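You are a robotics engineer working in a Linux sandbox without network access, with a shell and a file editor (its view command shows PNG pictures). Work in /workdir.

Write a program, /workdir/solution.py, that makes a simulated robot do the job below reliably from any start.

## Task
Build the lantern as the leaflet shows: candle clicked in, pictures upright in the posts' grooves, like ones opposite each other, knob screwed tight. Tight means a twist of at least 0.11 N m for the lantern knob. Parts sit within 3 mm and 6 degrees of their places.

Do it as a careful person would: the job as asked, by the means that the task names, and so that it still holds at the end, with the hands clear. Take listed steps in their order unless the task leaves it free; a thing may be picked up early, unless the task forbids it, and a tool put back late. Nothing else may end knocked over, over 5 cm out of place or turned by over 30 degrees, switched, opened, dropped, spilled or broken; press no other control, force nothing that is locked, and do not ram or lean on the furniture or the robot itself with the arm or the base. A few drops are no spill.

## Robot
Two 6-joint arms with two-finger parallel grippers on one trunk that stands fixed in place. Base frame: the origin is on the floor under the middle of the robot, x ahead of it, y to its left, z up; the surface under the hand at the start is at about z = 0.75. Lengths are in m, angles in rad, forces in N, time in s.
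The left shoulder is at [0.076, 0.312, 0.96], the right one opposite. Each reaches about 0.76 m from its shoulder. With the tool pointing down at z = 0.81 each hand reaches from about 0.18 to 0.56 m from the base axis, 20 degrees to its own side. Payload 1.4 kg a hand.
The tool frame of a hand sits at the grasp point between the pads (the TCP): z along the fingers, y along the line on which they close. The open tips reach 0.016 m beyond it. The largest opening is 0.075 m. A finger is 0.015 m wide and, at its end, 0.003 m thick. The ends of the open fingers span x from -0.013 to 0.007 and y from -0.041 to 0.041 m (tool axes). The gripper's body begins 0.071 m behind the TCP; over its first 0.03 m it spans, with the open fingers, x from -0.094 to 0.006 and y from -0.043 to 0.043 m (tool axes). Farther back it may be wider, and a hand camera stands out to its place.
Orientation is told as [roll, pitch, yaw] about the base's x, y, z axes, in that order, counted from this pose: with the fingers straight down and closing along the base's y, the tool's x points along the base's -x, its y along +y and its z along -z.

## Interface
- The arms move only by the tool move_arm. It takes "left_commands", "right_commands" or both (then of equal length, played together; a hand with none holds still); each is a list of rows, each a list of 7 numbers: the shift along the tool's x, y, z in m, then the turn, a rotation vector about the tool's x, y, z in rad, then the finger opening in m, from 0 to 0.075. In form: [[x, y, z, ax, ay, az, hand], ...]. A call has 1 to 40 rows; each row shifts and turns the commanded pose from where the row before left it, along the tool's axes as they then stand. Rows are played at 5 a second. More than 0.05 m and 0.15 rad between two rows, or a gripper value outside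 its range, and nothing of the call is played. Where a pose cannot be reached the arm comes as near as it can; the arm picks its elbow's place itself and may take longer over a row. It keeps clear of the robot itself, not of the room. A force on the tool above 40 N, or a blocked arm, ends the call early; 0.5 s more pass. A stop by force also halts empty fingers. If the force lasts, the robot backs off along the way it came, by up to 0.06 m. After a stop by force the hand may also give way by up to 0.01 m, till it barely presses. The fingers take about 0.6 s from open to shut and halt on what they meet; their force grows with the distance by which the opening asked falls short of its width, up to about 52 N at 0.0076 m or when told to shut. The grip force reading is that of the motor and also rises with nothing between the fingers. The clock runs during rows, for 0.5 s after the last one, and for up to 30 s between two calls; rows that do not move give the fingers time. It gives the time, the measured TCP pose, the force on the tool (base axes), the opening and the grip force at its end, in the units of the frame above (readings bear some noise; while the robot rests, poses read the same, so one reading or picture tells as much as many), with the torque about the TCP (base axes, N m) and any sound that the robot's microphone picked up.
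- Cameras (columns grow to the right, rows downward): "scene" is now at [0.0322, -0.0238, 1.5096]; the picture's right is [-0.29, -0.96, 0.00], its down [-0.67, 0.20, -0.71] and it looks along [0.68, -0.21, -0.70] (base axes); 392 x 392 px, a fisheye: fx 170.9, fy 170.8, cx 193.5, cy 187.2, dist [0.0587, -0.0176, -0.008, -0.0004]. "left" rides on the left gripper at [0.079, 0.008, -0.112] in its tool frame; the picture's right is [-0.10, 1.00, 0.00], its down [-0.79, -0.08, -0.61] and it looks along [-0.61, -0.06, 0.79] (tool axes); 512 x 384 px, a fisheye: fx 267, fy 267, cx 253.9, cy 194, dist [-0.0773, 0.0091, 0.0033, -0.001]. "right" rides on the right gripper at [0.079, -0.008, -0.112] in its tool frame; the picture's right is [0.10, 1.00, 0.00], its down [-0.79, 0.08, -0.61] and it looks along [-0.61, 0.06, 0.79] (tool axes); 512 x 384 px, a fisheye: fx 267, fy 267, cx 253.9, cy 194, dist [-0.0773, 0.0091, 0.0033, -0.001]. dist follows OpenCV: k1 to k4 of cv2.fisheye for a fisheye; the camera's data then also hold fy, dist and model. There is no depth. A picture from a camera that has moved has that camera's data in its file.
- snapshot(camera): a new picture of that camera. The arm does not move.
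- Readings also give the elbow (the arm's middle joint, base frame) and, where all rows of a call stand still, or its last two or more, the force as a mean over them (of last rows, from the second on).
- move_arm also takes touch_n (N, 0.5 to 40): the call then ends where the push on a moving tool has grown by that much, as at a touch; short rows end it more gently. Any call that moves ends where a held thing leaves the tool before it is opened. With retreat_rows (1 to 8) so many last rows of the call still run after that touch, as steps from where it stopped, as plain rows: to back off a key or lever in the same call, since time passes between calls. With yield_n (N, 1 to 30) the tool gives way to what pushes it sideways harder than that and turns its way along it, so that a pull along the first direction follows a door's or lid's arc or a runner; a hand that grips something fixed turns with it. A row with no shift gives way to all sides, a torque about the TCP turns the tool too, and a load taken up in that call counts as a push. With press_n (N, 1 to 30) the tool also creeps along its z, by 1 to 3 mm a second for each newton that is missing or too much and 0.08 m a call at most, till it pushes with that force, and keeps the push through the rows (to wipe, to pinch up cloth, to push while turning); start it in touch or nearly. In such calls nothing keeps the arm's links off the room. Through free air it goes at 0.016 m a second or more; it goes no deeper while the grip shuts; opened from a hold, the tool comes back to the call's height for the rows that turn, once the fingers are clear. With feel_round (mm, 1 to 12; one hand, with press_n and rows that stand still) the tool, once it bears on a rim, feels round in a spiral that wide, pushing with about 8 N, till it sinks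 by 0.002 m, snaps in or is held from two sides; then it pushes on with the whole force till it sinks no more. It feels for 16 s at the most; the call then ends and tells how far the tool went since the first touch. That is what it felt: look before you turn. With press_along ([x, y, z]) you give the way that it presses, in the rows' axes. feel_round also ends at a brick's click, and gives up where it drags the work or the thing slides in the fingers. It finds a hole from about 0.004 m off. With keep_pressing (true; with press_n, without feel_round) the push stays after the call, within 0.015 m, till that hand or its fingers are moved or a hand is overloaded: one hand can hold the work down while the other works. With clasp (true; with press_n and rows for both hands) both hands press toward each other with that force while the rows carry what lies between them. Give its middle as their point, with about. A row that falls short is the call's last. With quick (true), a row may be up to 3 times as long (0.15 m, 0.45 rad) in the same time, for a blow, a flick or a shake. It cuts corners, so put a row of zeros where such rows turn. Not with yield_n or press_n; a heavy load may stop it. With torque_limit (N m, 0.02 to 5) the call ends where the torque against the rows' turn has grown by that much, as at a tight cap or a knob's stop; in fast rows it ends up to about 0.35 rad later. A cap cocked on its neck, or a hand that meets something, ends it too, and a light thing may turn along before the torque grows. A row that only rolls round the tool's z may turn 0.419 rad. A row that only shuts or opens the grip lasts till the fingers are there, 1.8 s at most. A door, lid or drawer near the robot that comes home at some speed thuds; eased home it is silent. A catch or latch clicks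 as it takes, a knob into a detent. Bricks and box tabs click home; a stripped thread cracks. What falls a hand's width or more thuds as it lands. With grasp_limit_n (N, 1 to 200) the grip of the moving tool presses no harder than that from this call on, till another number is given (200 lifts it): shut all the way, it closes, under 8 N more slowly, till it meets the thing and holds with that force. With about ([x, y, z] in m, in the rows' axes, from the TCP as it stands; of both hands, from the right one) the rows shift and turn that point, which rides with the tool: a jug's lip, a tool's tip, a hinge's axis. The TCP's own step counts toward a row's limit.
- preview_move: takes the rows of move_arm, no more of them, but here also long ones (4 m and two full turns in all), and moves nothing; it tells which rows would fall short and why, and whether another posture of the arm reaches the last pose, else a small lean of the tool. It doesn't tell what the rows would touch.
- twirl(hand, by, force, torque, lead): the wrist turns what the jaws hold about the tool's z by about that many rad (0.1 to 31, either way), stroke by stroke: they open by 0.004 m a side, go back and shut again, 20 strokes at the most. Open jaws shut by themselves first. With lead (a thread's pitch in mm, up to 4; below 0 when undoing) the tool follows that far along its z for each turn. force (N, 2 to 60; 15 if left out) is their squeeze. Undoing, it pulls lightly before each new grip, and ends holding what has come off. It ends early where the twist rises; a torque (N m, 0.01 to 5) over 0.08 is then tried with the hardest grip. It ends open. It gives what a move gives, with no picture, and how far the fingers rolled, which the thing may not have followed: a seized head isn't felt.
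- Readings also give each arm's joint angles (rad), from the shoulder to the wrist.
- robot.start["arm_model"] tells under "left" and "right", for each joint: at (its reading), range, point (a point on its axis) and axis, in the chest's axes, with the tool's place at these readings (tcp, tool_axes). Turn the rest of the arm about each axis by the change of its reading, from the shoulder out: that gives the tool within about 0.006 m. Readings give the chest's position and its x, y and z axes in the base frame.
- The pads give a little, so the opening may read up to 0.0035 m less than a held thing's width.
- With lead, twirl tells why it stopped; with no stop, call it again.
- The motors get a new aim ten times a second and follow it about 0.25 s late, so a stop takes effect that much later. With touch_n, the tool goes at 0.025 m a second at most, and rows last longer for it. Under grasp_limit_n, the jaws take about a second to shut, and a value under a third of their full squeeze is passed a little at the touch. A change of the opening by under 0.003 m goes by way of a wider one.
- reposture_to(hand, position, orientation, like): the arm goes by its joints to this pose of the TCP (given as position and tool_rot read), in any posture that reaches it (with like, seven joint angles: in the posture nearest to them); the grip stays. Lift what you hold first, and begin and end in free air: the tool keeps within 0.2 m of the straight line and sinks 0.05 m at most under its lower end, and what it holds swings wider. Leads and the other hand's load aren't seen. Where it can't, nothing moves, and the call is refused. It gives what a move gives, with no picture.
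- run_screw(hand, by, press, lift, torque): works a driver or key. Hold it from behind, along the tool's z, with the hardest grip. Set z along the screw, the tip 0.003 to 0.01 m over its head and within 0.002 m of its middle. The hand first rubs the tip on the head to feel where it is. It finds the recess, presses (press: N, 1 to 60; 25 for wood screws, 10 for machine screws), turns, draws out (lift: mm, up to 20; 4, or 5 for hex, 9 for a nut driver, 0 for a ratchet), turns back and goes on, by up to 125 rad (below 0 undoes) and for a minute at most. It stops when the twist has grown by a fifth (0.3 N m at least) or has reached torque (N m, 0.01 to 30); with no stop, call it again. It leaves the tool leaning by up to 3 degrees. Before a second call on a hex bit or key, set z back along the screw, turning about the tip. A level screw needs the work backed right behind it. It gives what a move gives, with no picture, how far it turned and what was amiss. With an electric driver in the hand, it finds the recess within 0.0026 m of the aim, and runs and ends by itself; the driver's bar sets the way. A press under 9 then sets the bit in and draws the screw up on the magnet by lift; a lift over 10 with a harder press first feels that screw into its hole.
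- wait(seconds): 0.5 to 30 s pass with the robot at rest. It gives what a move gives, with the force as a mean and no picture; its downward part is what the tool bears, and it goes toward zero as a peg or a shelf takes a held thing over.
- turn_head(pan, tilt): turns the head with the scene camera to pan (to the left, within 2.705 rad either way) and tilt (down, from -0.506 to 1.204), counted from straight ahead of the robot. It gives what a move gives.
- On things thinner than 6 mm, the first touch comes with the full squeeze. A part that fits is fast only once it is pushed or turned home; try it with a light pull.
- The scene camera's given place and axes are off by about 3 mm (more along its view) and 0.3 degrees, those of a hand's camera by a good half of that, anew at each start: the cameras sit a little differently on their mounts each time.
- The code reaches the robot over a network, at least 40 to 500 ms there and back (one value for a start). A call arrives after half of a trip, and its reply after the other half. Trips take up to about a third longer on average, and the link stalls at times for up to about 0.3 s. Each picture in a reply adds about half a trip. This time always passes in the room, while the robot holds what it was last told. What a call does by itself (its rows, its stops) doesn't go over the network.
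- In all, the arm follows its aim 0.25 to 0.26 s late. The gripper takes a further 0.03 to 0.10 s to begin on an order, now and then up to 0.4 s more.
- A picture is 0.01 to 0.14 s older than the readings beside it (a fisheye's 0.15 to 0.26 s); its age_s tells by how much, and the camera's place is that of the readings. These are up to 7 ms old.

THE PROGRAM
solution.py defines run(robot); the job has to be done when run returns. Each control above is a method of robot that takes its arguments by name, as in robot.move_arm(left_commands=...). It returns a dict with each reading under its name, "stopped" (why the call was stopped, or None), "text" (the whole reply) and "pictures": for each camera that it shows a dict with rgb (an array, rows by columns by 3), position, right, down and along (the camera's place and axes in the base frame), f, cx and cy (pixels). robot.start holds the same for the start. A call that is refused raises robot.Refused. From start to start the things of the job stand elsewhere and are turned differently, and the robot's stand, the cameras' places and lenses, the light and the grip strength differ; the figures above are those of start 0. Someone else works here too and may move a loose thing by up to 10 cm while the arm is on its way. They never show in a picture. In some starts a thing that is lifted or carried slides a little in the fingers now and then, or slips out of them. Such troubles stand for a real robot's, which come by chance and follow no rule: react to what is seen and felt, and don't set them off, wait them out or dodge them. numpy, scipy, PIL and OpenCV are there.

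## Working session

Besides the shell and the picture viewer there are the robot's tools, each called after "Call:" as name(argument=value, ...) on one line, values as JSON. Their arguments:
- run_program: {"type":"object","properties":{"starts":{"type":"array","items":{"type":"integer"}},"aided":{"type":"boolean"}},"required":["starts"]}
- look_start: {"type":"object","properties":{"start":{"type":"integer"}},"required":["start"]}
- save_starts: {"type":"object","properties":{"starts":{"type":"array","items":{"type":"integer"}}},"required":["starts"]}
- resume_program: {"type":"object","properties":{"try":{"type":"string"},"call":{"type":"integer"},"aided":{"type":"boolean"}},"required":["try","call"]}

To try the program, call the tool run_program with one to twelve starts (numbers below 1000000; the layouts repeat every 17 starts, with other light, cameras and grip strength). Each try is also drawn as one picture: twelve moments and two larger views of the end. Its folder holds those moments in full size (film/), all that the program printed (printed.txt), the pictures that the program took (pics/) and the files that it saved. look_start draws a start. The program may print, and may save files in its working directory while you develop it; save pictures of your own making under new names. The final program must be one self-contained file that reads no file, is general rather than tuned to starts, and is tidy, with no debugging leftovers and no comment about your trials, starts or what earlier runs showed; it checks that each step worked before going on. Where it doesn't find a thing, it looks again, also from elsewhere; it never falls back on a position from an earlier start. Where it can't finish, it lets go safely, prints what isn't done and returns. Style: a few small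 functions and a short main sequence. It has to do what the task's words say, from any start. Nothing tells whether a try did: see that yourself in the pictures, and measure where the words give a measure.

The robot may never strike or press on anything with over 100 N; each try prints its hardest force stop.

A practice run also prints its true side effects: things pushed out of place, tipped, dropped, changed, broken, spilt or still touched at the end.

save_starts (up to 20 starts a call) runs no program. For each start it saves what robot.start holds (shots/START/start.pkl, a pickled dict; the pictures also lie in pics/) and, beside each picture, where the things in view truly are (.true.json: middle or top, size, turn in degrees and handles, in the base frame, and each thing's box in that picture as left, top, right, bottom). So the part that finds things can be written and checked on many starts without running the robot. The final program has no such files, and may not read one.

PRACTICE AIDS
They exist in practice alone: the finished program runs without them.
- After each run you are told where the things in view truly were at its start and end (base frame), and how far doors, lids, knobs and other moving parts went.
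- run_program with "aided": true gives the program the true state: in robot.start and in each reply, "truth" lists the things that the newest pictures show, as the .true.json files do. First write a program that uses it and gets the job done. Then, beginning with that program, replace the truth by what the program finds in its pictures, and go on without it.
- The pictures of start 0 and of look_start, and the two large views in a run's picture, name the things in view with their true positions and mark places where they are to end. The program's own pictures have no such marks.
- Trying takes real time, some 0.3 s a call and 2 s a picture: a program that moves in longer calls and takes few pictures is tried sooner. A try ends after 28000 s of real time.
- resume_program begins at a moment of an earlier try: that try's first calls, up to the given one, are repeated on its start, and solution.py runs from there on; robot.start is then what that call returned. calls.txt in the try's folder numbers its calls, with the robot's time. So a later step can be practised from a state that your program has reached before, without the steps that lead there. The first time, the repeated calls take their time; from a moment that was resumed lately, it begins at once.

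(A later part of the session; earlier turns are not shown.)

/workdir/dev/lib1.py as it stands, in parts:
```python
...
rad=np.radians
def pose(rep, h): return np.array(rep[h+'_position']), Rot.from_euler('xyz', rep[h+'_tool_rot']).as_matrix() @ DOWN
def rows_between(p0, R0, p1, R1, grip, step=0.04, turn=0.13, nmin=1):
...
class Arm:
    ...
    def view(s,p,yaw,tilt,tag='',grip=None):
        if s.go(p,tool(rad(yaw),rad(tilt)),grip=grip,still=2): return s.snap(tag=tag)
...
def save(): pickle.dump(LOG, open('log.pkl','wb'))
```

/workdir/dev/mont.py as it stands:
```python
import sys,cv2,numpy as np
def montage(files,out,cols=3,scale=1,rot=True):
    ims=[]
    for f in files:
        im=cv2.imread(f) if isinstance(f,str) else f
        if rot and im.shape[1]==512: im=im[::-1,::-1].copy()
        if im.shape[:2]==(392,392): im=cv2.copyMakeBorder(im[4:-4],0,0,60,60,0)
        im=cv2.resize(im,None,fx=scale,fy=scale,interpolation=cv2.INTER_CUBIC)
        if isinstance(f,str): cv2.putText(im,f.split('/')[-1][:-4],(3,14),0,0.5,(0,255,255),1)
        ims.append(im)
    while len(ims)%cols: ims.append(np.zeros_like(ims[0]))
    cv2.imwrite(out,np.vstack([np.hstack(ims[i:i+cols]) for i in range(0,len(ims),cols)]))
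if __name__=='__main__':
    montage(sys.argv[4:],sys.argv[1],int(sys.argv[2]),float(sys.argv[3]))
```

Call:
run_program(starts=[1], aided=true)

```text
start 1: the program ran to its end; ended at 114 s after 79 calls; force stops 0; side effects: none; picture: runs/004_start1/film.png
truly, at the start (base frame, m): lantern base middle [0.355, -0.03, 0.765], turned 79.0 degrees; lantern post middle [0.308, 0.148, 0.819], turned -91.0 degrees; lantern post middle [0.36, 0.147, 0.819], turned 89.0 degrees; lantern post middle [0.412, 0.146, 0.819], turned -1.0 degrees; lantern post middle [0.464, 0.145, 0.819], turned 179.0 degrees; blossom panel middle [0.308, 0.273, 0.806], turned -91.0 degrees; fish panel middle [0.36, 0.272, 0.806], turned -91.0 degrees; blossom panel middle [0.464, 0.27, 0.806], turned -91.0 degrees; fish panel middle [0.412, 0.271, 0.806], turned -91.0 degrees; top frame middle [0.318, -0.254, 0.798], turned -167.0 degrees; large roof middle [0.474, -0.22, 0.772], turned -90.0 degrees; small roof middle [0.474, -0.37, 0.769], turned -90.0 degrees; plastic candle middle [0.231, 0.179, 0.776], turned -180.0 degrees; lantern knob middle [0.262, -0.362, 0.773], turned -116.0 degrees; lantern parts rack middle [0.409, 0.231, 0.76], turned -91.0 degrees; lantern parts tray middle [0.4, -0.28, 0.755], turned -90.0 degrees
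truly, at the end (base frame, m): lantern base middle [0.355, -0.03, 0.765], turned 79.0 degrees; lantern post middle [0.308, 0.147, 0.819], turned -88.0 degrees; lantern post middle [0.36, 0.147, 0.819], turned 89.0 degrees; lantern post middle [0.412, 0.146, 0.819], turned -1.0 degrees; lantern post middle [0.464, 0.145, 0.819], turned 179.0 degrees; blossom panel middle [0.308, 0.273, 0.806], turned -91.0 degrees; fish panel middle [0.36, 0.272, 0.806], turned -91.0 degrees; blossom panel middle [0.464, 0.27, 0.806], turned -91.0 degrees; fish panel middle [0.412, 0.271, 0.806], turned -91.0 degrees; top frame middle [0.318, -0.254, 0.798], turned -167.0 degrees; large roof middle [0.474, -0.22, 0.772], turned -90.0 degrees; small roof middle [0.474, -0.37, 0.769], turned -90.0 degrees; plastic candle middle [0.231, 0.179, 0.776], turned -180.0 degrees; lantern knob middle [0.262, -0.362, 0.773], turned -116.0 degrees; lantern parts rack middle [0.409, 0.231, 0.76], turned -91.0 degrees; lantern parts tray middle [0.4, -0.28, 0.755], turned -90.0 degrees
0] open 0.0751 0.0 []
left t 66.5 cmd [0.241  0.1617 0.95  ] err [-3.6  3.6 -1.5] [-0.1  0.9 -0.3] F [-2.7, 3.2, -1.4] open 0.0751 0.0 []
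left t 68.4 cmd [0.241  0.1617 0.81  ] err [26.1 -6.1 24.2] [-0.5 -6.9  0.6] F [-2.0, 1.1, 15.3] open 0.0751 0.2 []
left t 70.2 cmd [0.231 0.179 0.81 ] err [ 0.9 -0.3 -0.4] [5.  2.8 0.5] F [1.9, -2.8, 0.1] open 0.0751 0.2 ["left hand out of reach, approached as far as the arm can: row 5 (row 5: the arm would meet the robot's body; short by 0.003 m and 0.07 rad)"]
left t 72.1 cmd [0.231 0.179 0.95 ] err [ 9.1 -9.6 -2.8] [ 3.7  1.7 -0.2] F [1.7, 0.9, -1.8] open 0.0751 0.0 []
left t 74.1 cmd [0.36  0.102 0.95 ] err [  6.4 -10.2  -7.3] [2.2 1.9 1.4] F [-4.8, 4.2, -1.8] open 0.0751 0.0 []
left t 75.6 cmd [0.36  0.102 0.87 ] err [ 3.5 -7.1 -2.3] [2.6 2.  0.5] F [0.6, -0.4, 0.8] open 0.0751 0.1 []
left t 77.9 cmd [0.3825 0.108  0.87  ] err [ 2.1 -7.5 -5.5] [ 2.5  1.7 -0.9] F [-3.9, 3.7, 0.2] open 0.0751 0.1 []
left t 79.4 cmd [0.3825 0.108  0.95  ] err [  7.2 -12.3 -10. ] [ 2.4  1.6 -0.5] F [-4.1, 2.8, -1.2] open 0.0751 0.1 []
left t 82.0 cmd [0.36  0.147 0.95 ] err [  4.9 -13.4 -12.2] [ 3.5  3.3 -1.3] F [5.2, -2.3, 0.8] open 0.0751 0.0 []
left t 83.5 cmd [0.36  0.147 0.905] err [  3.5 -11.3  -8. ] [ 3.2  2.8 -0.8] F [2.9, -2.5, 0.4] open 0.0751 0.0 []
UNREACHABLE left [0.4   0.147 0.905] [0.3359 0.9583 0.8351 1.6792 1.4578 0.317 ]
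left t 85.4 cmd [0.25 0.12 0.95] err [  4.8 -12.8  -6.1] [ 3.6  3.3 -1.2] F [1.9, -2.7, 0.8] open 0.0751 0.2 []
left t 87.0 cmd [0.27 0.12 0.84] err [ 3.2 -4.6 -1. ] [3.5 1.7 0.5] F [-1.1, -1.4, 2.3] open 0.0751 0.1 []
left t 88.8 cmd [0.25 0.12 0.95] err [  8.6 -10.9  -6.8] [ 3.1  2.3 -0.7] F [0.7, 1.9, -1.9] open 0.0751 0.0 []
left t 92.4 cmd [0.42 0.27 0.9 ] err [  2.3 -12.5   0.9] [2.9 1.6 0.4] F [-3.2, 0.7, -1.3] open 0.0751 0.0 []
left t 94.7 cmd [0.4   0.3   0.885] err [ 3.8 -6.3 -4.4] [4.5 3.4 0.2] F [4.3, 0.4, -0.1] open 0.0751 0.0 []
left t 97.2 cmd [0.33 0.08 1.  ] err [  6.5 -15.3  -9. ] [ 2.4  1.8 -0.9] F [-4.0, 2.8, -1.9] open 0.0751 0.0 []
right t 101.0 cmd [ 0.33 -0.05  0.97] err [ 14.2  -6.6 -11.1] [-1.2  7.  -1.3] F [-4.0, -1.6, -0.3] open 0.0751 0.2 []
left t 104.7 cmd [0.33 0.1  0.95] err [  4.1 -13.6  -4.4] [ 2.5  1.6 -1.2] F [-4.1, 1.4, -1.2] open 0.0751 0.0 []
left t 108.4 cmd [0.33 0.1  0.95] err [  8.4  -9.8 -14.9] [4.6 3.2 3.4] F [4.6, -3.3, 1.0] open 0.0153 0.0 []
left t 113.3 cmd [0.33 0.1  0.95] err [  5.  -12.7 -12.8] [3.8 3.1 1. ] F [3.9, -3.4, 0.2] open 0.0001 39.9 []
```

```bash
cd /workdir; ls runs; ls runs/004*/pics/*.png | xargs -n1 basename | tr '\n' ' '; grep -v "\[\]$" runs/004*/printed.txt | cut -c1-300
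```

```text
002_start1
003_start1
004_start1
000_left.png 000_right.png 000_scene.png 005_right.png 007_right.png 009_right.png 012_right.png 014_right.png 019_right.png 022_right.png 024_right.png 027_right.png 030_right.png 033_right.png 035_right.png 039_right.png 041_right.png 044_right.png 049_right.png 051_right.png 053_right.png 060_left.png 062_left.png 067_left.png 069_left.png 074_left.png 078_left.png 082_left.png 084_left.png 088_right.png 090_right.png 093_right.png 095_right.png 096_left.png UNREACHABLE right [ 0.474 -0.22   0.95 ] [0.1729 0.8552 0.7274 1.559  1.5708 0.1729]
UNREACHABLE right [ 0.474 -0.37   0.95 ] [-0.1517  0.8427  0.75    1.5489  1.5708 -0.1517]
right t 60.3 cmd [ 0.262 -0.362  0.8  ] err [-3.1  1.1 -1.9] [-0.2  7.8 -0.7] F [3.8, 0.5, -0.5] open 0.0751 0.0 ["right hand out of reach, approached as far as the arm can: row 5 (row 5: the arm would meet the robot's body; short by 0.0 m and 0.105 rad)"]
left t 70.2 cmd [0.231 0.179 0.81 ] err [ 0.9 -0.3 -0.4] [5.  2.8 0.5] F [1.9, -2.8, 0.1] open 0.0751 0.2 ["left hand out of reach, approached as far as the arm can: row 5 (row 5: the arm would meet the robot's body; short by 0.003 m and 0.07 rad)"]
UNREACHABLE left [0.4   0.147 0.905] [0.3359 0.9583 0.8351 1.6792 1.4578 0.317 ]
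```

```bash
cd /workdir; P=runs/004_start1/pics; python3 dev/mont.py dev/a.png 3 1.25 $P/0{05,09,14,19,22,27,30,35,39,44,49,51}_right.png;  python3 dev/mont.py dev/b.png 3 1.25 $P/0{60,67,69,74,78,82}_left.png $P/0{88,90,93,95}_right.png $P/0{84,96}_left.png
```

```text
(no output)
```

View /workdir/dev/a.png

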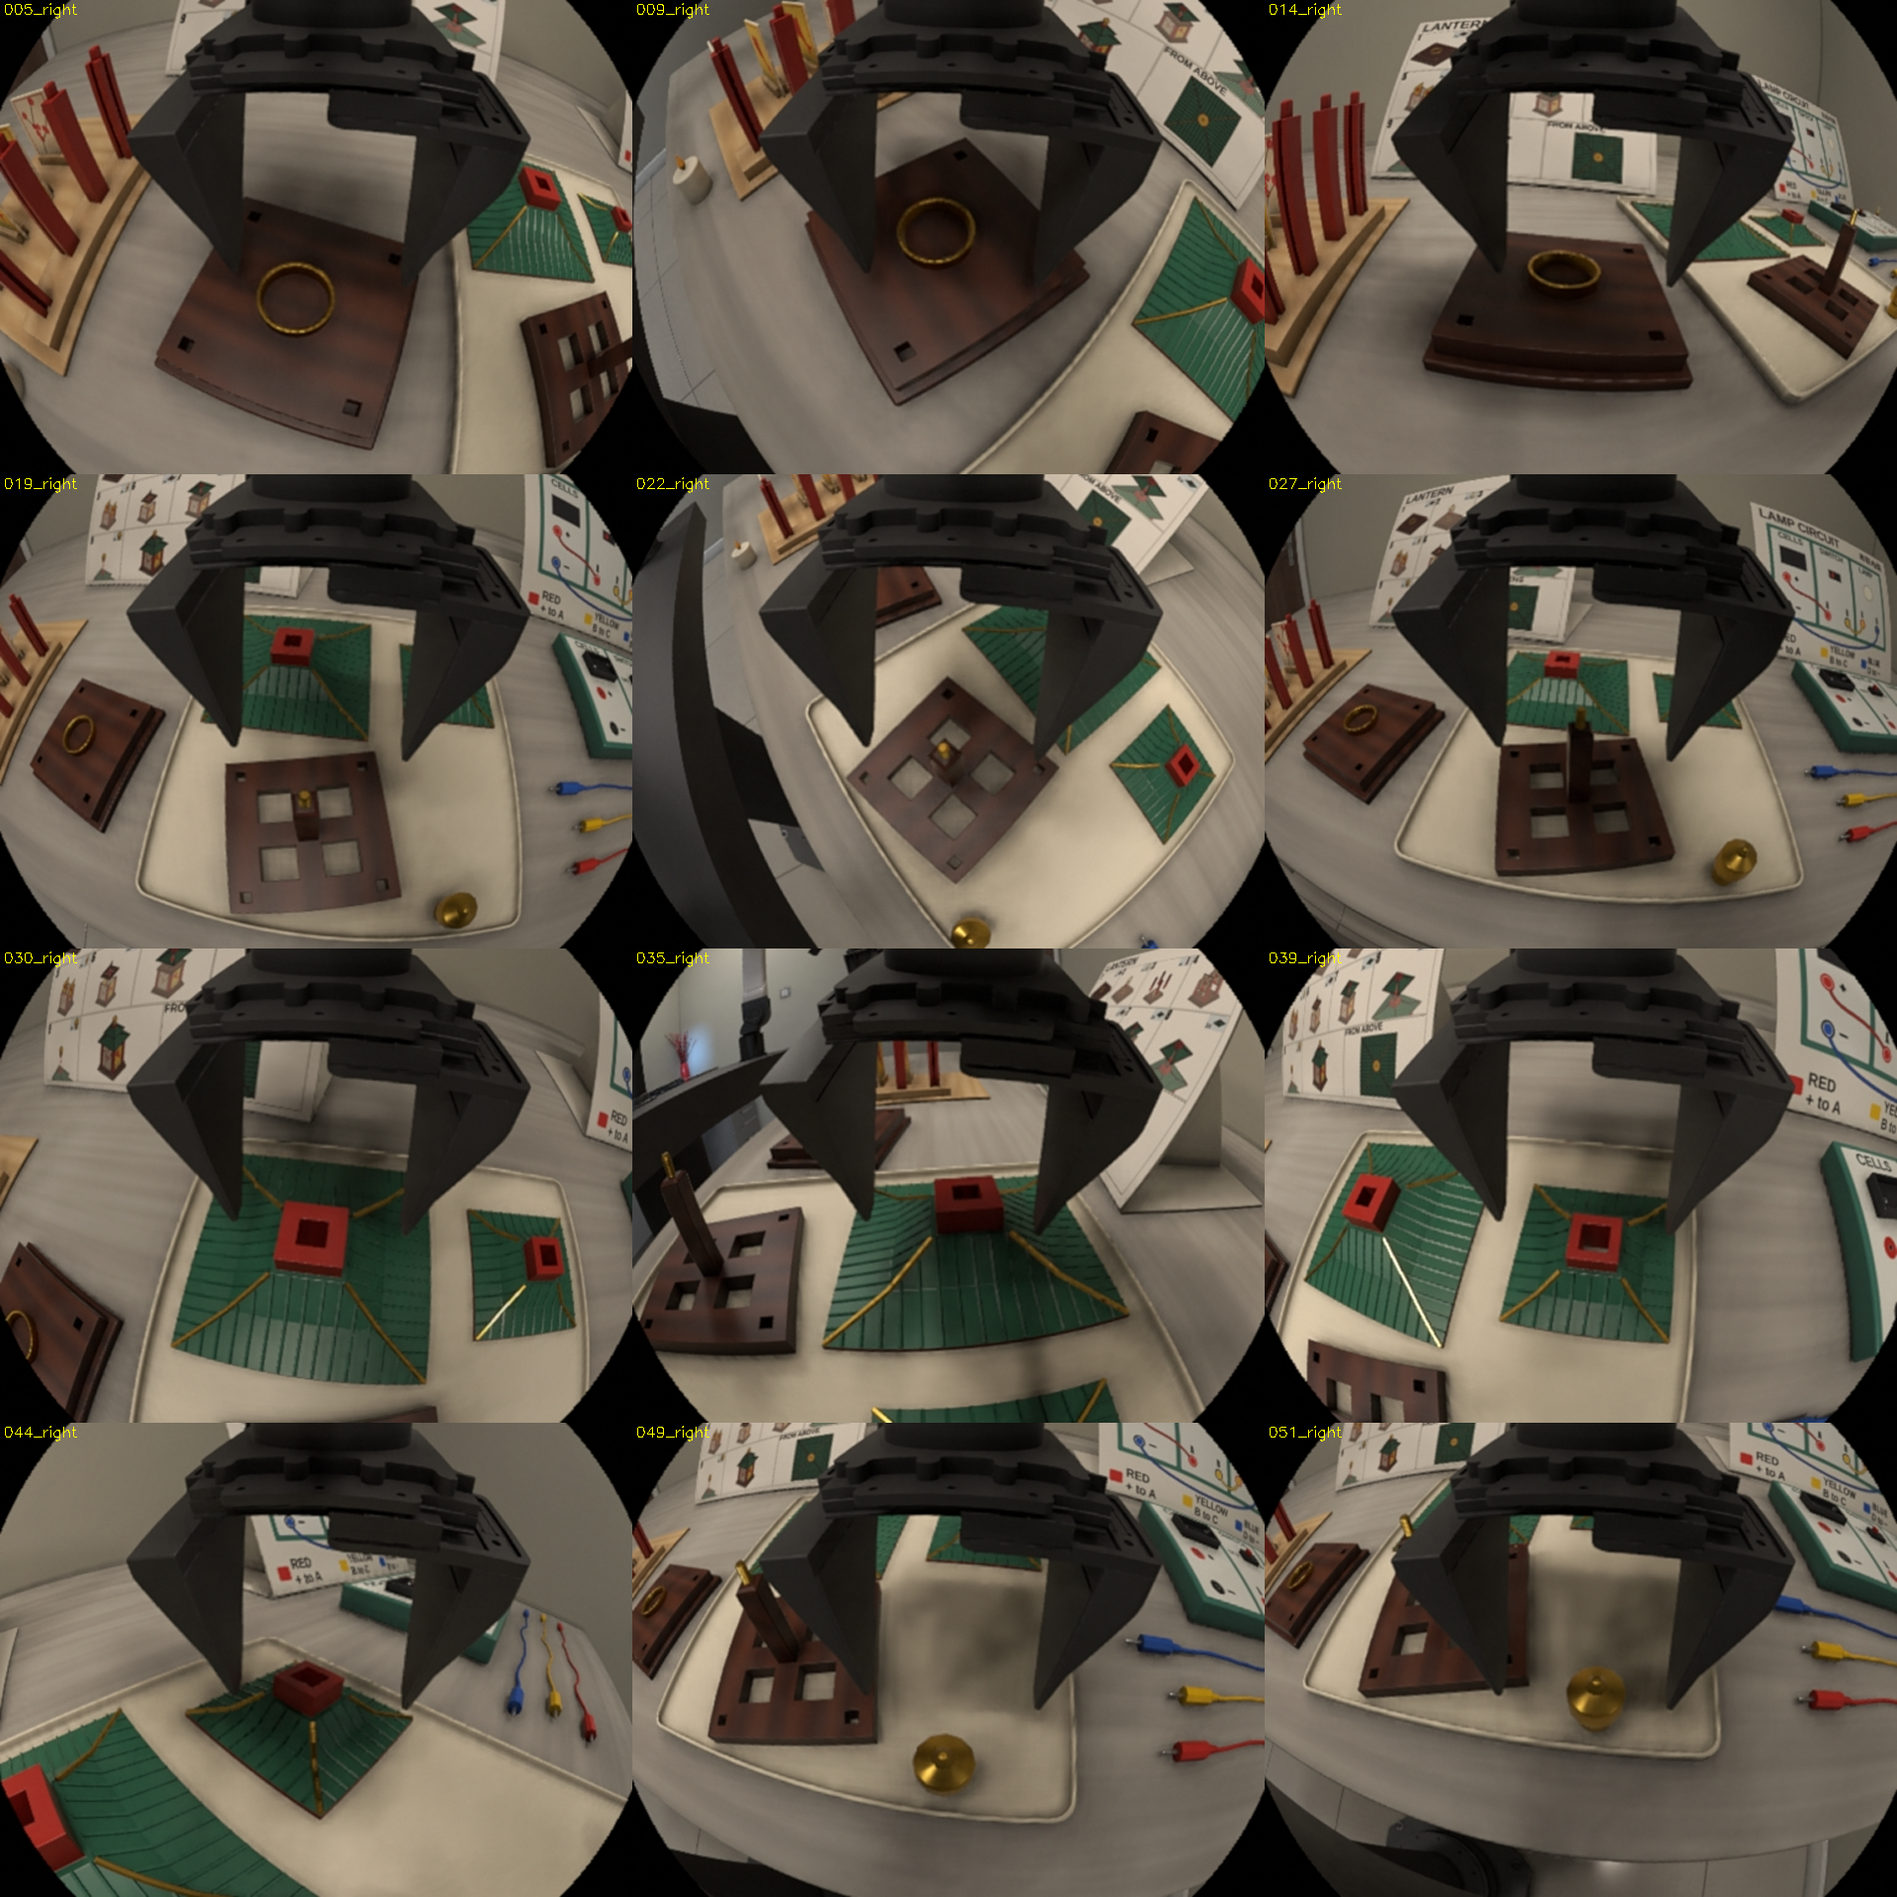

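View /workdir/dev/b.png

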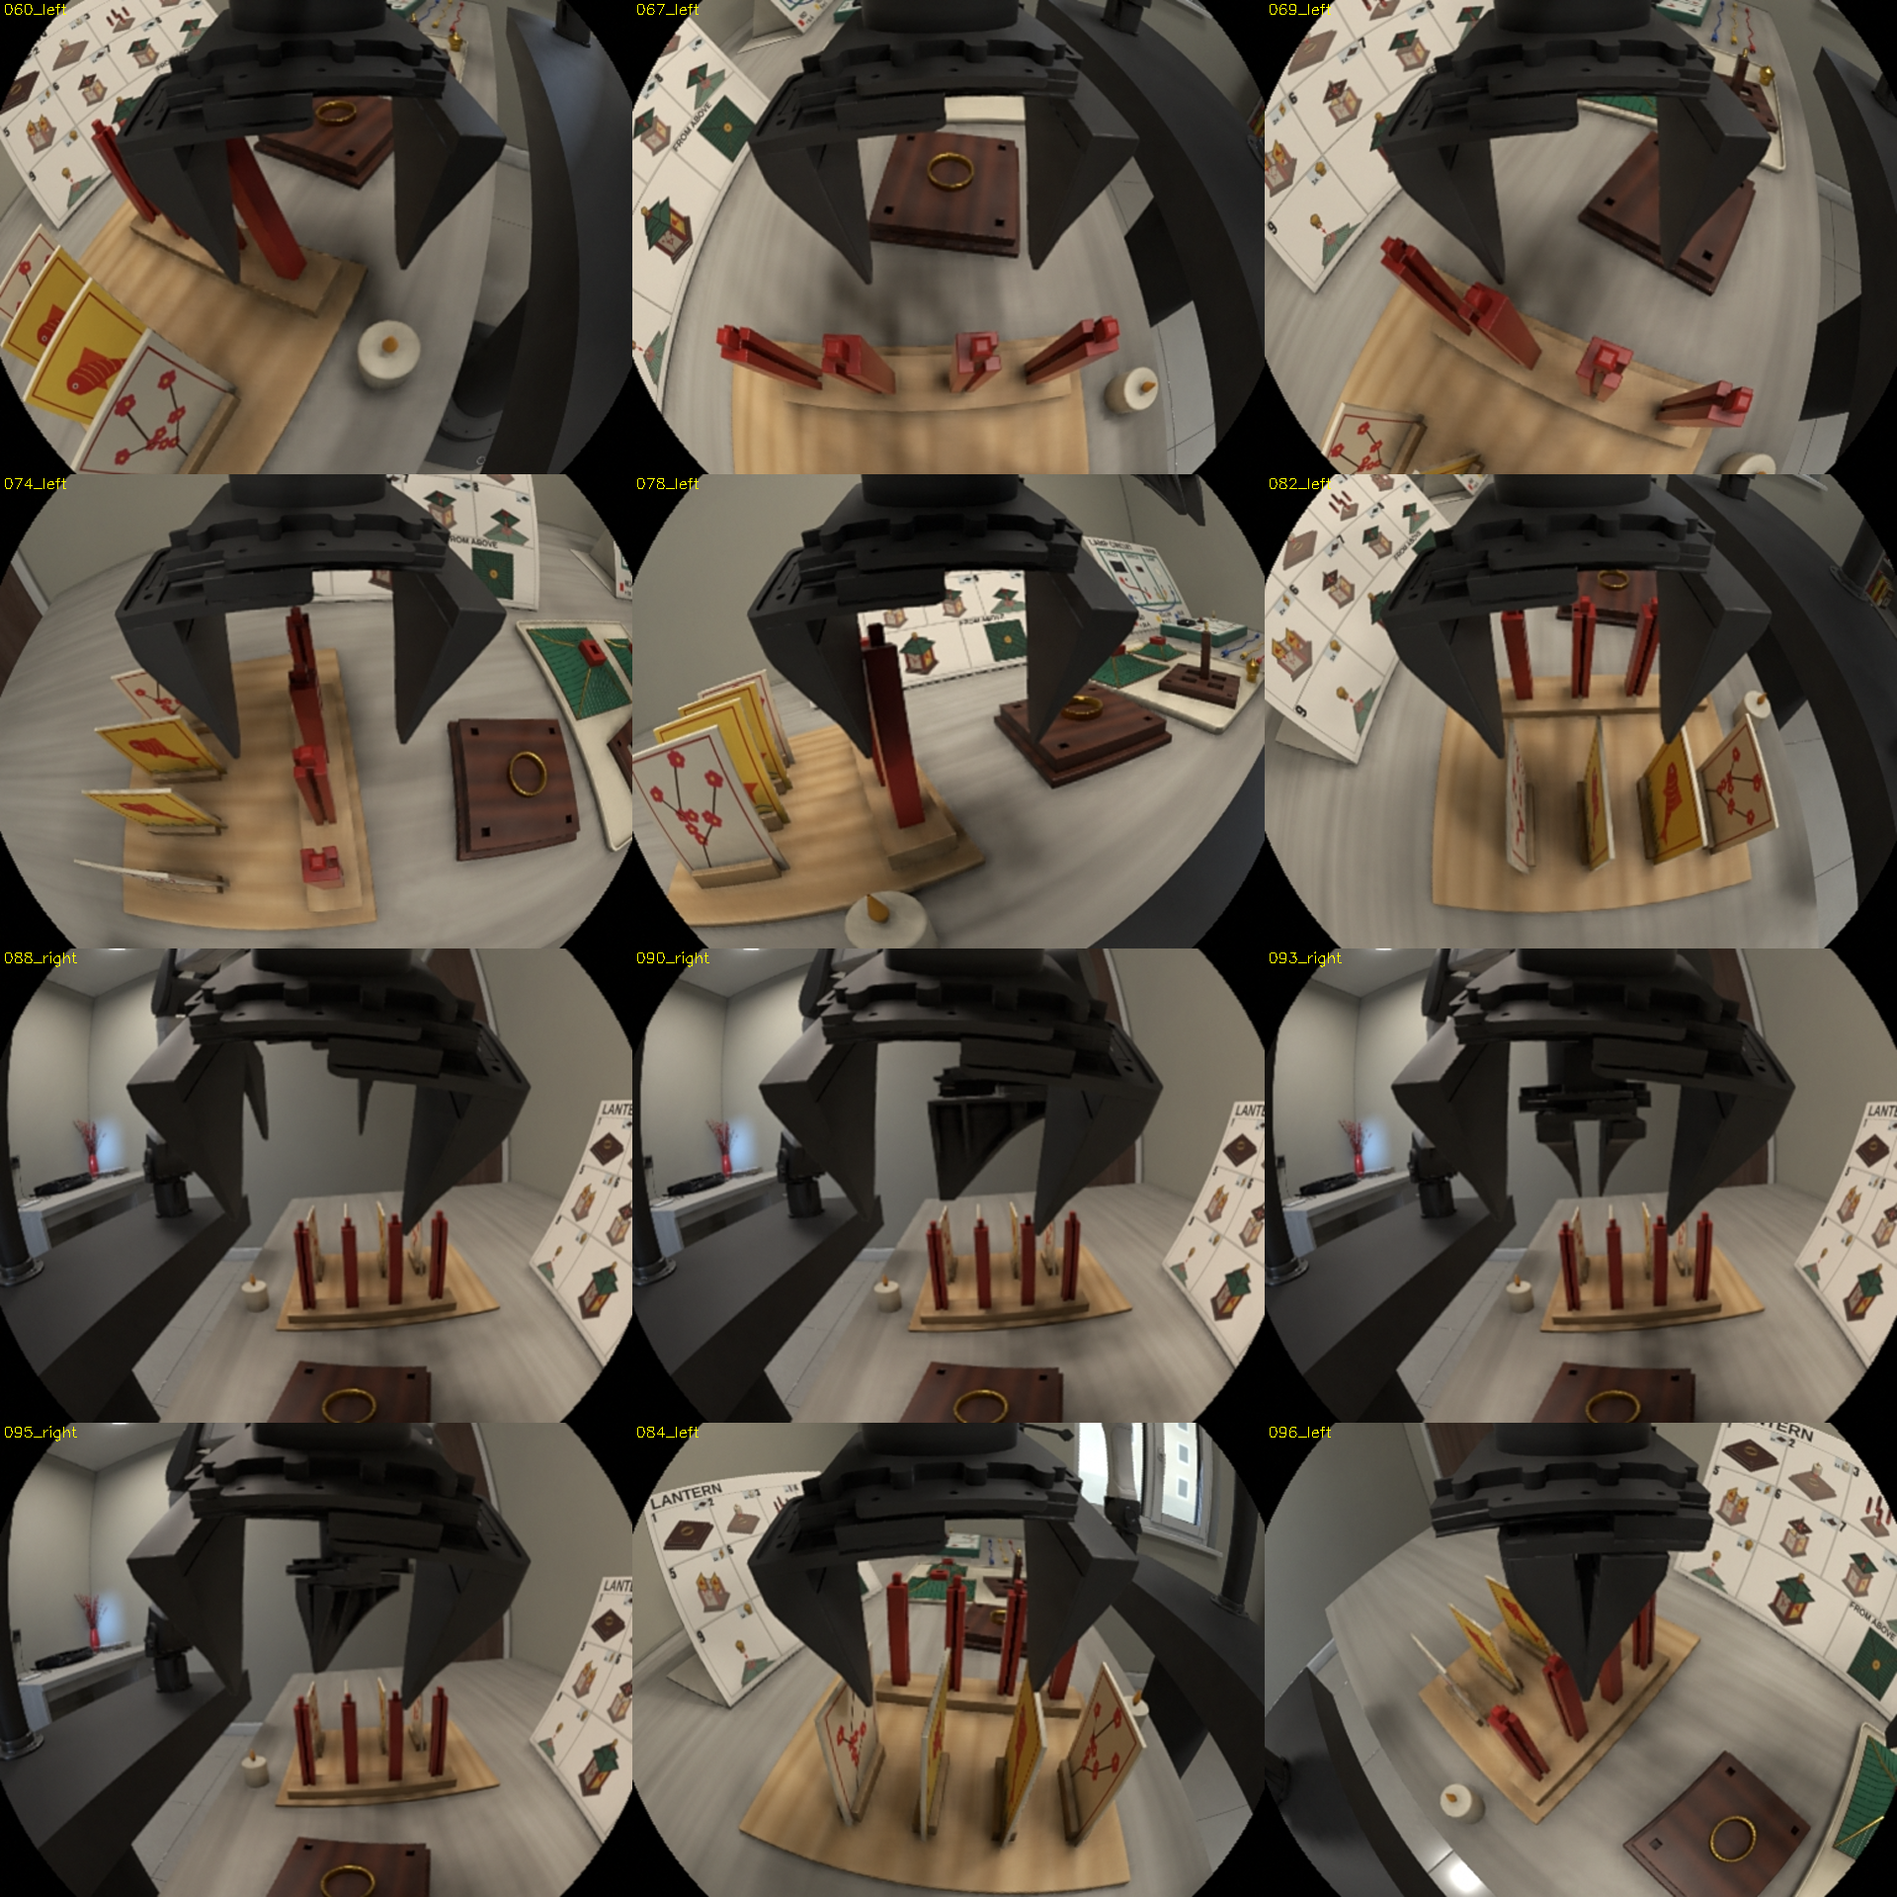

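```bash
cd /workdir; cat > dev/vis0.py <<'E'
import numpy as np, cv2, pickle, json
from scipy.spatial.transform import Rotation as Rot
from scipy.spatial import ConvexHull
from scipy import ndimage
np.set_printoptions(precision=4,suppress=True,linewidth=200)
def frame(R=np.eye(3),p=(0,0,0)):
    T=np.eye(4);T[:3,:3]=R;T[:3,3]=p;return T
def at(x,y,z,yaw=0.): return frame(Rot.from_rotvec([0,0,yaw]).as_matrix(),(x,y,z))
def twist(v): return frame(Rot.from_rotvec(v[3:]).as_matrix(),v[:3])
def untwist(T): return np.r_[T[:3,3],Rot.from_matrix(T[:3,:3]).as_rotvec()]
inv=np.linalg.inv
def put(T,P): return np.asarray(P)@T[:3,:3].T+T[:3,3]
def unit(v): return v/np.maximum(np.linalg.norm(v,axis=-1,keepdims=True),1e-12)
def rect(a,b=None,x=0,y=0):
    b=a if b is None else b
    return np.array([[a,b],[-a,b],[-a,-b],[a,-b]])/2+[x,y]
def disc(d,n=24):
    a=np.arange(n)*2*np.pi/n; return d/2*np.c_[np.cos(a),np.sin(a)]
def lift(poly,z): return np.c_[poly,np.full(len(poly),z)]
class Shape:
    def __init__(s): s.edges=[];s.solids=[]
    def block(s,lo,z0,z1,hi=None,caps=(1,1),sides=1):
        A,B=lift(lo,z0),lift(lo if hi is None else hi,z1)
        return s.hull(A,B,caps,sides)
    def hull(s,A,B,caps=(1,1),sides=1):
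        n=len(A);N=unit(np.cross(np.roll(B,-1,0)-A,B-np.roll(A,-1,0)))
        for i in range(n):
            j=(i+1)%n
            if caps[0]: s.edges.append([A[i],A[j],N[i],[0,0,-1]])
            if caps[1]: s.edges.append([B[i],B[j],N[i],[0,0,1]])
            if sides: s.edges.append([A[i],B[i],N[i],N[i-1]])
        s.solids.append(np.unique(ConvexHull(np.r_[A,B]).equations.round(7),axis=0)); return s
    def mark(s,poly,z):
        A=lift(poly,z)
        for i in range(len(A)): s.edges.append([A[i],A[(i+1)%len(A)],[0,0,1],[0,0,1]])
        return s
    def samples(s,gap=0.002,counts=None):
        E=np.array(s.edges,float);L=np.linalg.norm(E[:,1]-E[:,0],axis=1)
        n=np.maximum(1,np.round(L/gap-0.6)).astype(int) if counts is None else counts
        s.counts=n
        idx=np.repeat(np.arange(len(E)),n);f=np.concatenate([(np.arange(k)+1)/(k+1) for k in n])
        E=E[idx];s.P=E[:,0]+f[:,None]*(E[:,1]-E[:,0]);s.D=unit(E[:,1]-E[:,0]);s.N1=E[:,2];s.N2=E[:,3];s.idx=idx
        d=(s.N1*s.N2).sum(1); s.crease=(d<0.8)|(d>0.99999)
        return s
def hidden(solids,eye,P):
    out=np.zeros(len(P),bool)
    D=P-eye;L=np.linalg.norm(D,axis=1)
    for S in solids:
        a=S[:,:3]@eye+S[:,3]+0.0002;b=D@S[:,:3].T
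        with np.errstate(divide='ignore',invalid='ignore'): t=-a/b
        t0=np.where(b<0,t,0).max(1);t1=np.where(b>=0,t,1).min(1)
        out|=np.minimum(t1,1)>np.maximum(t0,0)
    return out
class View:
    def __init__(s,pic):
        s.pic=pic;s.rgb=pic['rgb'];s.img=cv2.GaussianBlur(s.rgb.astype(np.float32),(0,0),0.5)
        U,_,Vt=np.linalg.svd(np.c_[pic['right'],pic['down'],pic['along']])
        s.T=frame(U@Vt,pic['position'])
        s.f=np.array([pic['f'],pic['fy']]);s.c=np.array([pic['cx'],pic['cy']]);s.k=np.array(pic['dist'])
        s.free=np.ones(s.rgb.shape[:2],bool)
    def bend(s,t): t2=t*t;k=s.k; return t*(1+t2*(k[0]+t2*(k[1]+t2*(k[2]+t2*k[3]))))
    def pixel(s,P):
        r=np.maximum(np.hypot(P[...,0],P[...,1]),1e-9);t=np.minimum(np.arctan2(r,P[...,2]),1.5)
        return P[...,:2]*(s.bend(t)/r)[...,None]*s.f+s.c
    def ray(s,uv):
        m=(np.asarray(uv,float)-s.c)/s.f;d=np.maximum(np.linalg.norm(m,axis=-1),1e-9)
        tt=np.linspace(0,1.5,3000);t=np.interp(d,s.bend(tt),tt)
        return np.concatenate([m*(np.sin(t)/d)[...,None],np.cos(t)[...,None]],-1)
    def colour(s,uv):
        sh=uv.shape[:-1];uv=uv.reshape(-1,2)
        return np.stack([ndimage.map_coordinates(s.img[...,c],uv.T[::-1],order=1,mode='nearest') for c in range(3)],-1).reshape(*sh,3)
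def visible(view,items,k):
    """items: (shape, pose in camera). indices of samples of item k that show"""
    sh,T=items[k];eye=inv(T)[:3,3];V=unit(eye-sh.P)
    a,b=(V*sh.N1).sum(1),(V*sh.N2).sum(1)
    ok=((a*b<0)|((a>0)&(b>0)&sh.crease))
    P=put(T,sh.P);uv=view.pixel(P);h,w=view.free.shape
    ok&=(uv[:,0]>3)&(uv[:,0]<w-4)&(uv[:,1]>3)&(uv[:,1]<h-4)&(P[:,2]>0.01)
    i=np.flatnonzero(ok);i=i[view.free[uv[i,1].round().astype(int),uv[i,0].round().astype(int)]]
    for s2,T2 in items:
        if len(i): Ti=inv(T2);i=i[~hidden(s2.solids,Ti[:3,3],put(Ti,P[i]))]
    return i
def normals(view,P,D):
    uv=view.pixel(P);t=unit(view.pixel(P+D*1e-4)-uv);return uv,t[:,::-1]*[-1,1],t
def find_edges(view,uv,n,t,reach):
    s=np.arange(-reach-1.5,reach+1.51,0.5)
    pr=view.colour(uv[:,None,None]+s[None,:,None,None]*n[:,None,None]+np.array([-1,0,1.])[None,None,:,None]*t[:,None,None]).mean(2)
    g=np.linalg.norm(pr[:,2:]-pr[:,:-2],axis=2);s=s[1:-1]
    lvl=pr[:,1:-1].mean(2)
    peak=(g[:,1:-1]>g[:,:-2])&(g[:,1:-1]>=g[:,2:])
    q=g[:,1:-1]/(g[:,1:-1]+0.15*(lvl[:,1:-1]+20))
    sc=np.where(peak,q*np.exp(-0.5*(s[1:-1]/(0.7*reach))**2),0);j=sc.argmax(1);r=np.arange(len(j))
    a,b,c=g[r,j],g[r,j+1],g[r,j+2]
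    off=s[j+1]+0.25*(a-c)/np.minimum(a-2*b+c,-1e-6)
    w=np.where(sc[r,j]>0,q[r,j],0)
    return np.where(w>0,off,0),w**2
def grip_mask(view,side,opening):
    pass
def draw(view,items,scale=3,crop=True,col=(0,255,255),gain=1.5):
    im=cv2.resize(np.clip(view.rgb[...,::-1]*gain,0,255).astype(np.uint8),None,fx=scale,fy=scale,interpolation=cv2.INTER_CUBIC);al=[]
    for k,(sh,T) in enumerate(items):
        uv=view.pixel(put(T,sh.P[visible(view,items,k)]));al.append(uv)
        for u in (uv+0.5)*scale-0.5: cv2.circle(im,tuple((u*16).round().astype(int)),10,col,-1,cv2.LINE_AA,4)
    return im
# ---------------- parts
DIM=dict(b_foot=0.132,b_step=0.008,b_top=0.120,b_h=0.022,b_hole=0.0086,b_pitch=0.096,b_ro=0.041,b_ri=0.035,b_rh=0.030,
 p_w=0.016,p_lo=0.012,p_sh=0.114,p_len=0.123,p_ten=0.008,p_gw=0.004,p_gd=0.004,p_tip=0.005,p_ch=0.1215,
 f_w=0.116,f_t=0.010,f_hole=0.009,f_pitch=0.096,f_win=0.026,f_wp=0.044,f_m=0.014,f_mh=0.075,f_s=0.006,f_h=0.089,
 L_w=0.146,L_t=0.002,L_c=0.034,L_z=0.022,L_h=0.036,L_hole=0.015,
 S_w=0.094,S_t=0.002,S_c=0.026,S_z=0.018,S_h=0.030,S_hole=0.015,
 c_d=0.034,c_h=0.034,k_d=0.02,k_z=0.014,k_D=0.028,k_zD=0.022,k_top=0.031,k_dt=0.006,
 n_w=0.083,n_t=0.003,n_h=0.1,r_w=0.28,r_d=0.23,r_t=0.003,r_bw=0.03,r_bl=0.2,r_bh=0.02,r_by=-0.085,t_w=0.30,t_d=0.32,t_h=0.011)
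CORN=[(1,1),(-1,1),(-1,-1),(1,-1)]
def make(name,d):
    s=Shape();g=type('D',(),d)
    if name=='base':
        s.block(rect(g.b_foot),0,g.b_step).block(rect(g.b_top),g.b_step,g.b_h).block(disc(g.b_ro),g.b_h,g.b_rh).mark(disc(g.b_ri),g.b_rh)
        for a,b in CORN: s.mark(rect(g.b_hole,None,a*g.b_pitch/2,b*g.b_pitch/2),g.b_h)
    if name=='post':
        h,w,e=g.p_w/2,g.p_gw/2,g.p_w/2-g.p_gd
        poly=np.array([[h,h],[w,h],[w,e],[-w,e],[-w,h],[-h,h],[-h,-h],[h,-h],[h,-w],[e,-w],[e,w],[h,w]])*-1
        s.block(poly,g.p_lo,g.p_sh).block(rect(g.p_ten),g.p_sh,g.p_ch,caps=(1,0)).block(rect(g.p_ten),g.p_ch,g.p_len,rect(g.p_tip),caps=(0,1)).block(rect(g.p_ten),0,g.p_lo,caps=(1,0))
    if name=='frame':
        s.block(rect(g.f_w),0,g.f_t).block(rect(g.f_m),g.f_t,g.f_mh).block(disc(g.f_s,12),g.f_mh,g.f_h)
        for a,b in CORN: s.mark(rect(g.f_hole,None,a*g.f_pitch/2,b*g.f_pitch/2),g.f_t).mark(rect(g.f_win,None,a*g.f_wp/2,b*g.f_wp/2),g.f_t)
    if name in('large','small'):
        w,t,c,z,h,hole=[d[name[0].upper()+'_'+k] for k in('w','t','c','z','h','hole')]
        s.block(rect(w),0,t,caps=(1,1),sides=0).block(rect(c),z,h).mark(rect(hole),h).block(rect(w),t,z*0.6,rect(c),caps=(0,0),sides=0)
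    if name=='candle': s.block(disc(g.c_d),0,g.c_h)
    if name=='knob': s.block(disc(g.k_d),0,g.k_z,caps=(1,0)).block(disc(g.k_d),g.k_z,g.k_zD,disc(g.k_D),caps=(0,1)).block(disc(g.k_D),g.k_zD,g.k_top,disc(g.k_dt),caps=(0,0))
    if name=='panel': s.block(rect(g.n_w,g.n_t),0,g.n_h)
    if name=='rack': s.block(rect(g.r_d,g.r_w),0,g.r_t,sides=0).block(rect(g.r_bw,g.r_bl,-g.r_by,-0.022),g.r_t,g.r_bh)
    if name=='tray': s.block(rect(g.t_w,g.t_d),0,g.t_h,caps=(0,1),sides=0); s.solids=[]
    return s
NAMES={'lantern base':'base','lantern post':'post','blossom panel':'panel','fish panel':'panel','top frame':'frame','large roof':'large','small roof':'small','plastic candle':'candle','lantern knob':'knob','lantern parts rack':'rack','lantern parts tray':'tray'}
def truth_parts(th):
    return [(NAMES[t['name']],at(*t['centre'][:2],t['foot_top_z'][0],np.radians(t['yaw']))) for t in th if t['name'] in NAMES]
E
cat > dev/m0.py <<'E'
from vis0 import *
# median gripper mask over the starts
for h in('left','right'):
    ims=np.array([pickle.load(open(f'shots/{s}/start.pkl','rb'))['pictures'][h]['rgb'] for s in range(17)]).astype(float)
    m=np.median(ims,0);cv2.imwrite(f'dev/med_{h}.png',np.clip(m[...,::-1]*2,0,255).astype(np.uint8))
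    dark=(np.percentile(ims.max(3),60,axis=0)<62)
    dark=ndimage.binary_dilation(ndimage.binary_fill_holes(ndimage.binary_closing(np.pad(dark,8,'edge'),iterations=3))[8:-8,8:-8]&~ndimage.binary_opening(~dark,iterations=8),iterations=6)
    np.save(f'dev/mask_{h}.npy',~dark)
a=[cv2.imread(f'dev/med_{h}.png') for h in('left','right')]
for i,h in enumerate(('left','right')):
    m=np.load(f'dev/mask_{h}.npy');a[i][m^ndimage.binary_erosion(m)]=(0,255,0)
cv2.imwrite('dev/a.png',cv2.resize(np.hstack(a),None,fx=1.5,fy=1.5))
E
PYTHONPATH=dev python3 dev/m0.py
```

```text
Traceback (most recent call last):
  File "/workdir/dev/m0.py", line 1, in <module>
    from vis0 import *
  File "/workdir/dev/vis0.py", line 1, in <module>
    import numpy as np, cv2, pickle, json
ModuleNotFoundError: No module named 'cv2'
```

View /workdir/dev/a.png

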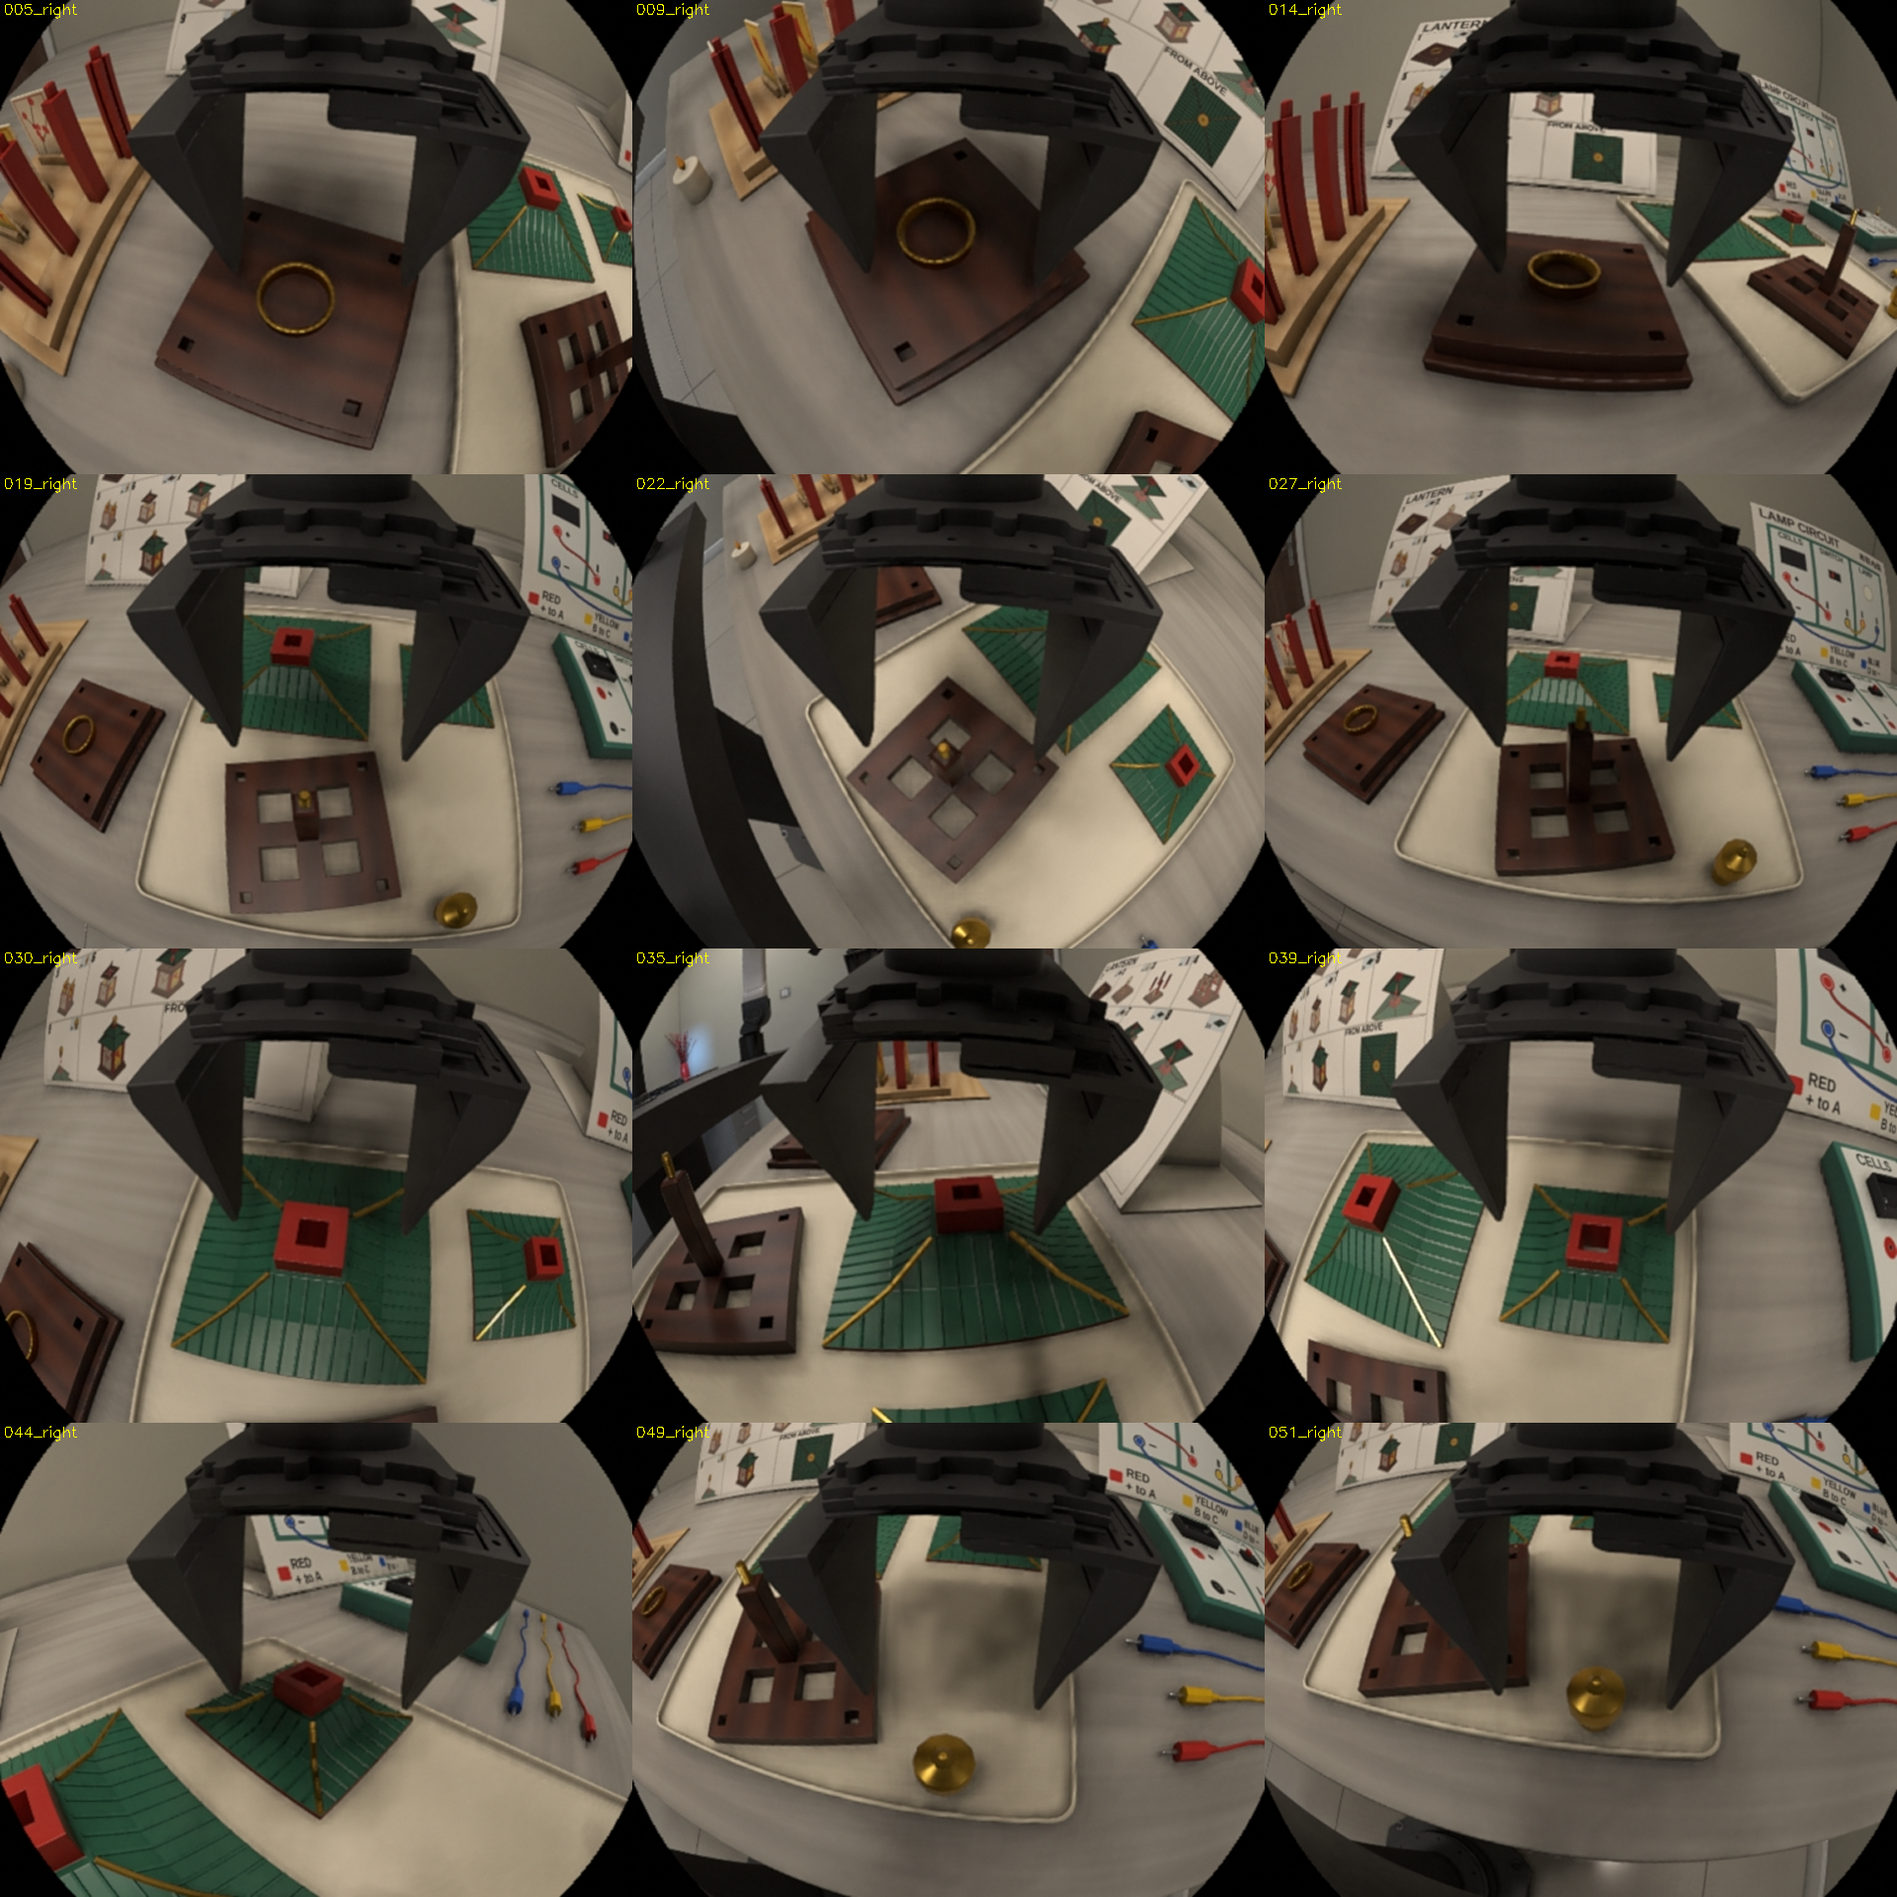

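```bash
cd /workdir; echo $PYTHONPATH; rm dev/a.png; python3 dev/m0.py && echo ok
```

```text
ok
```

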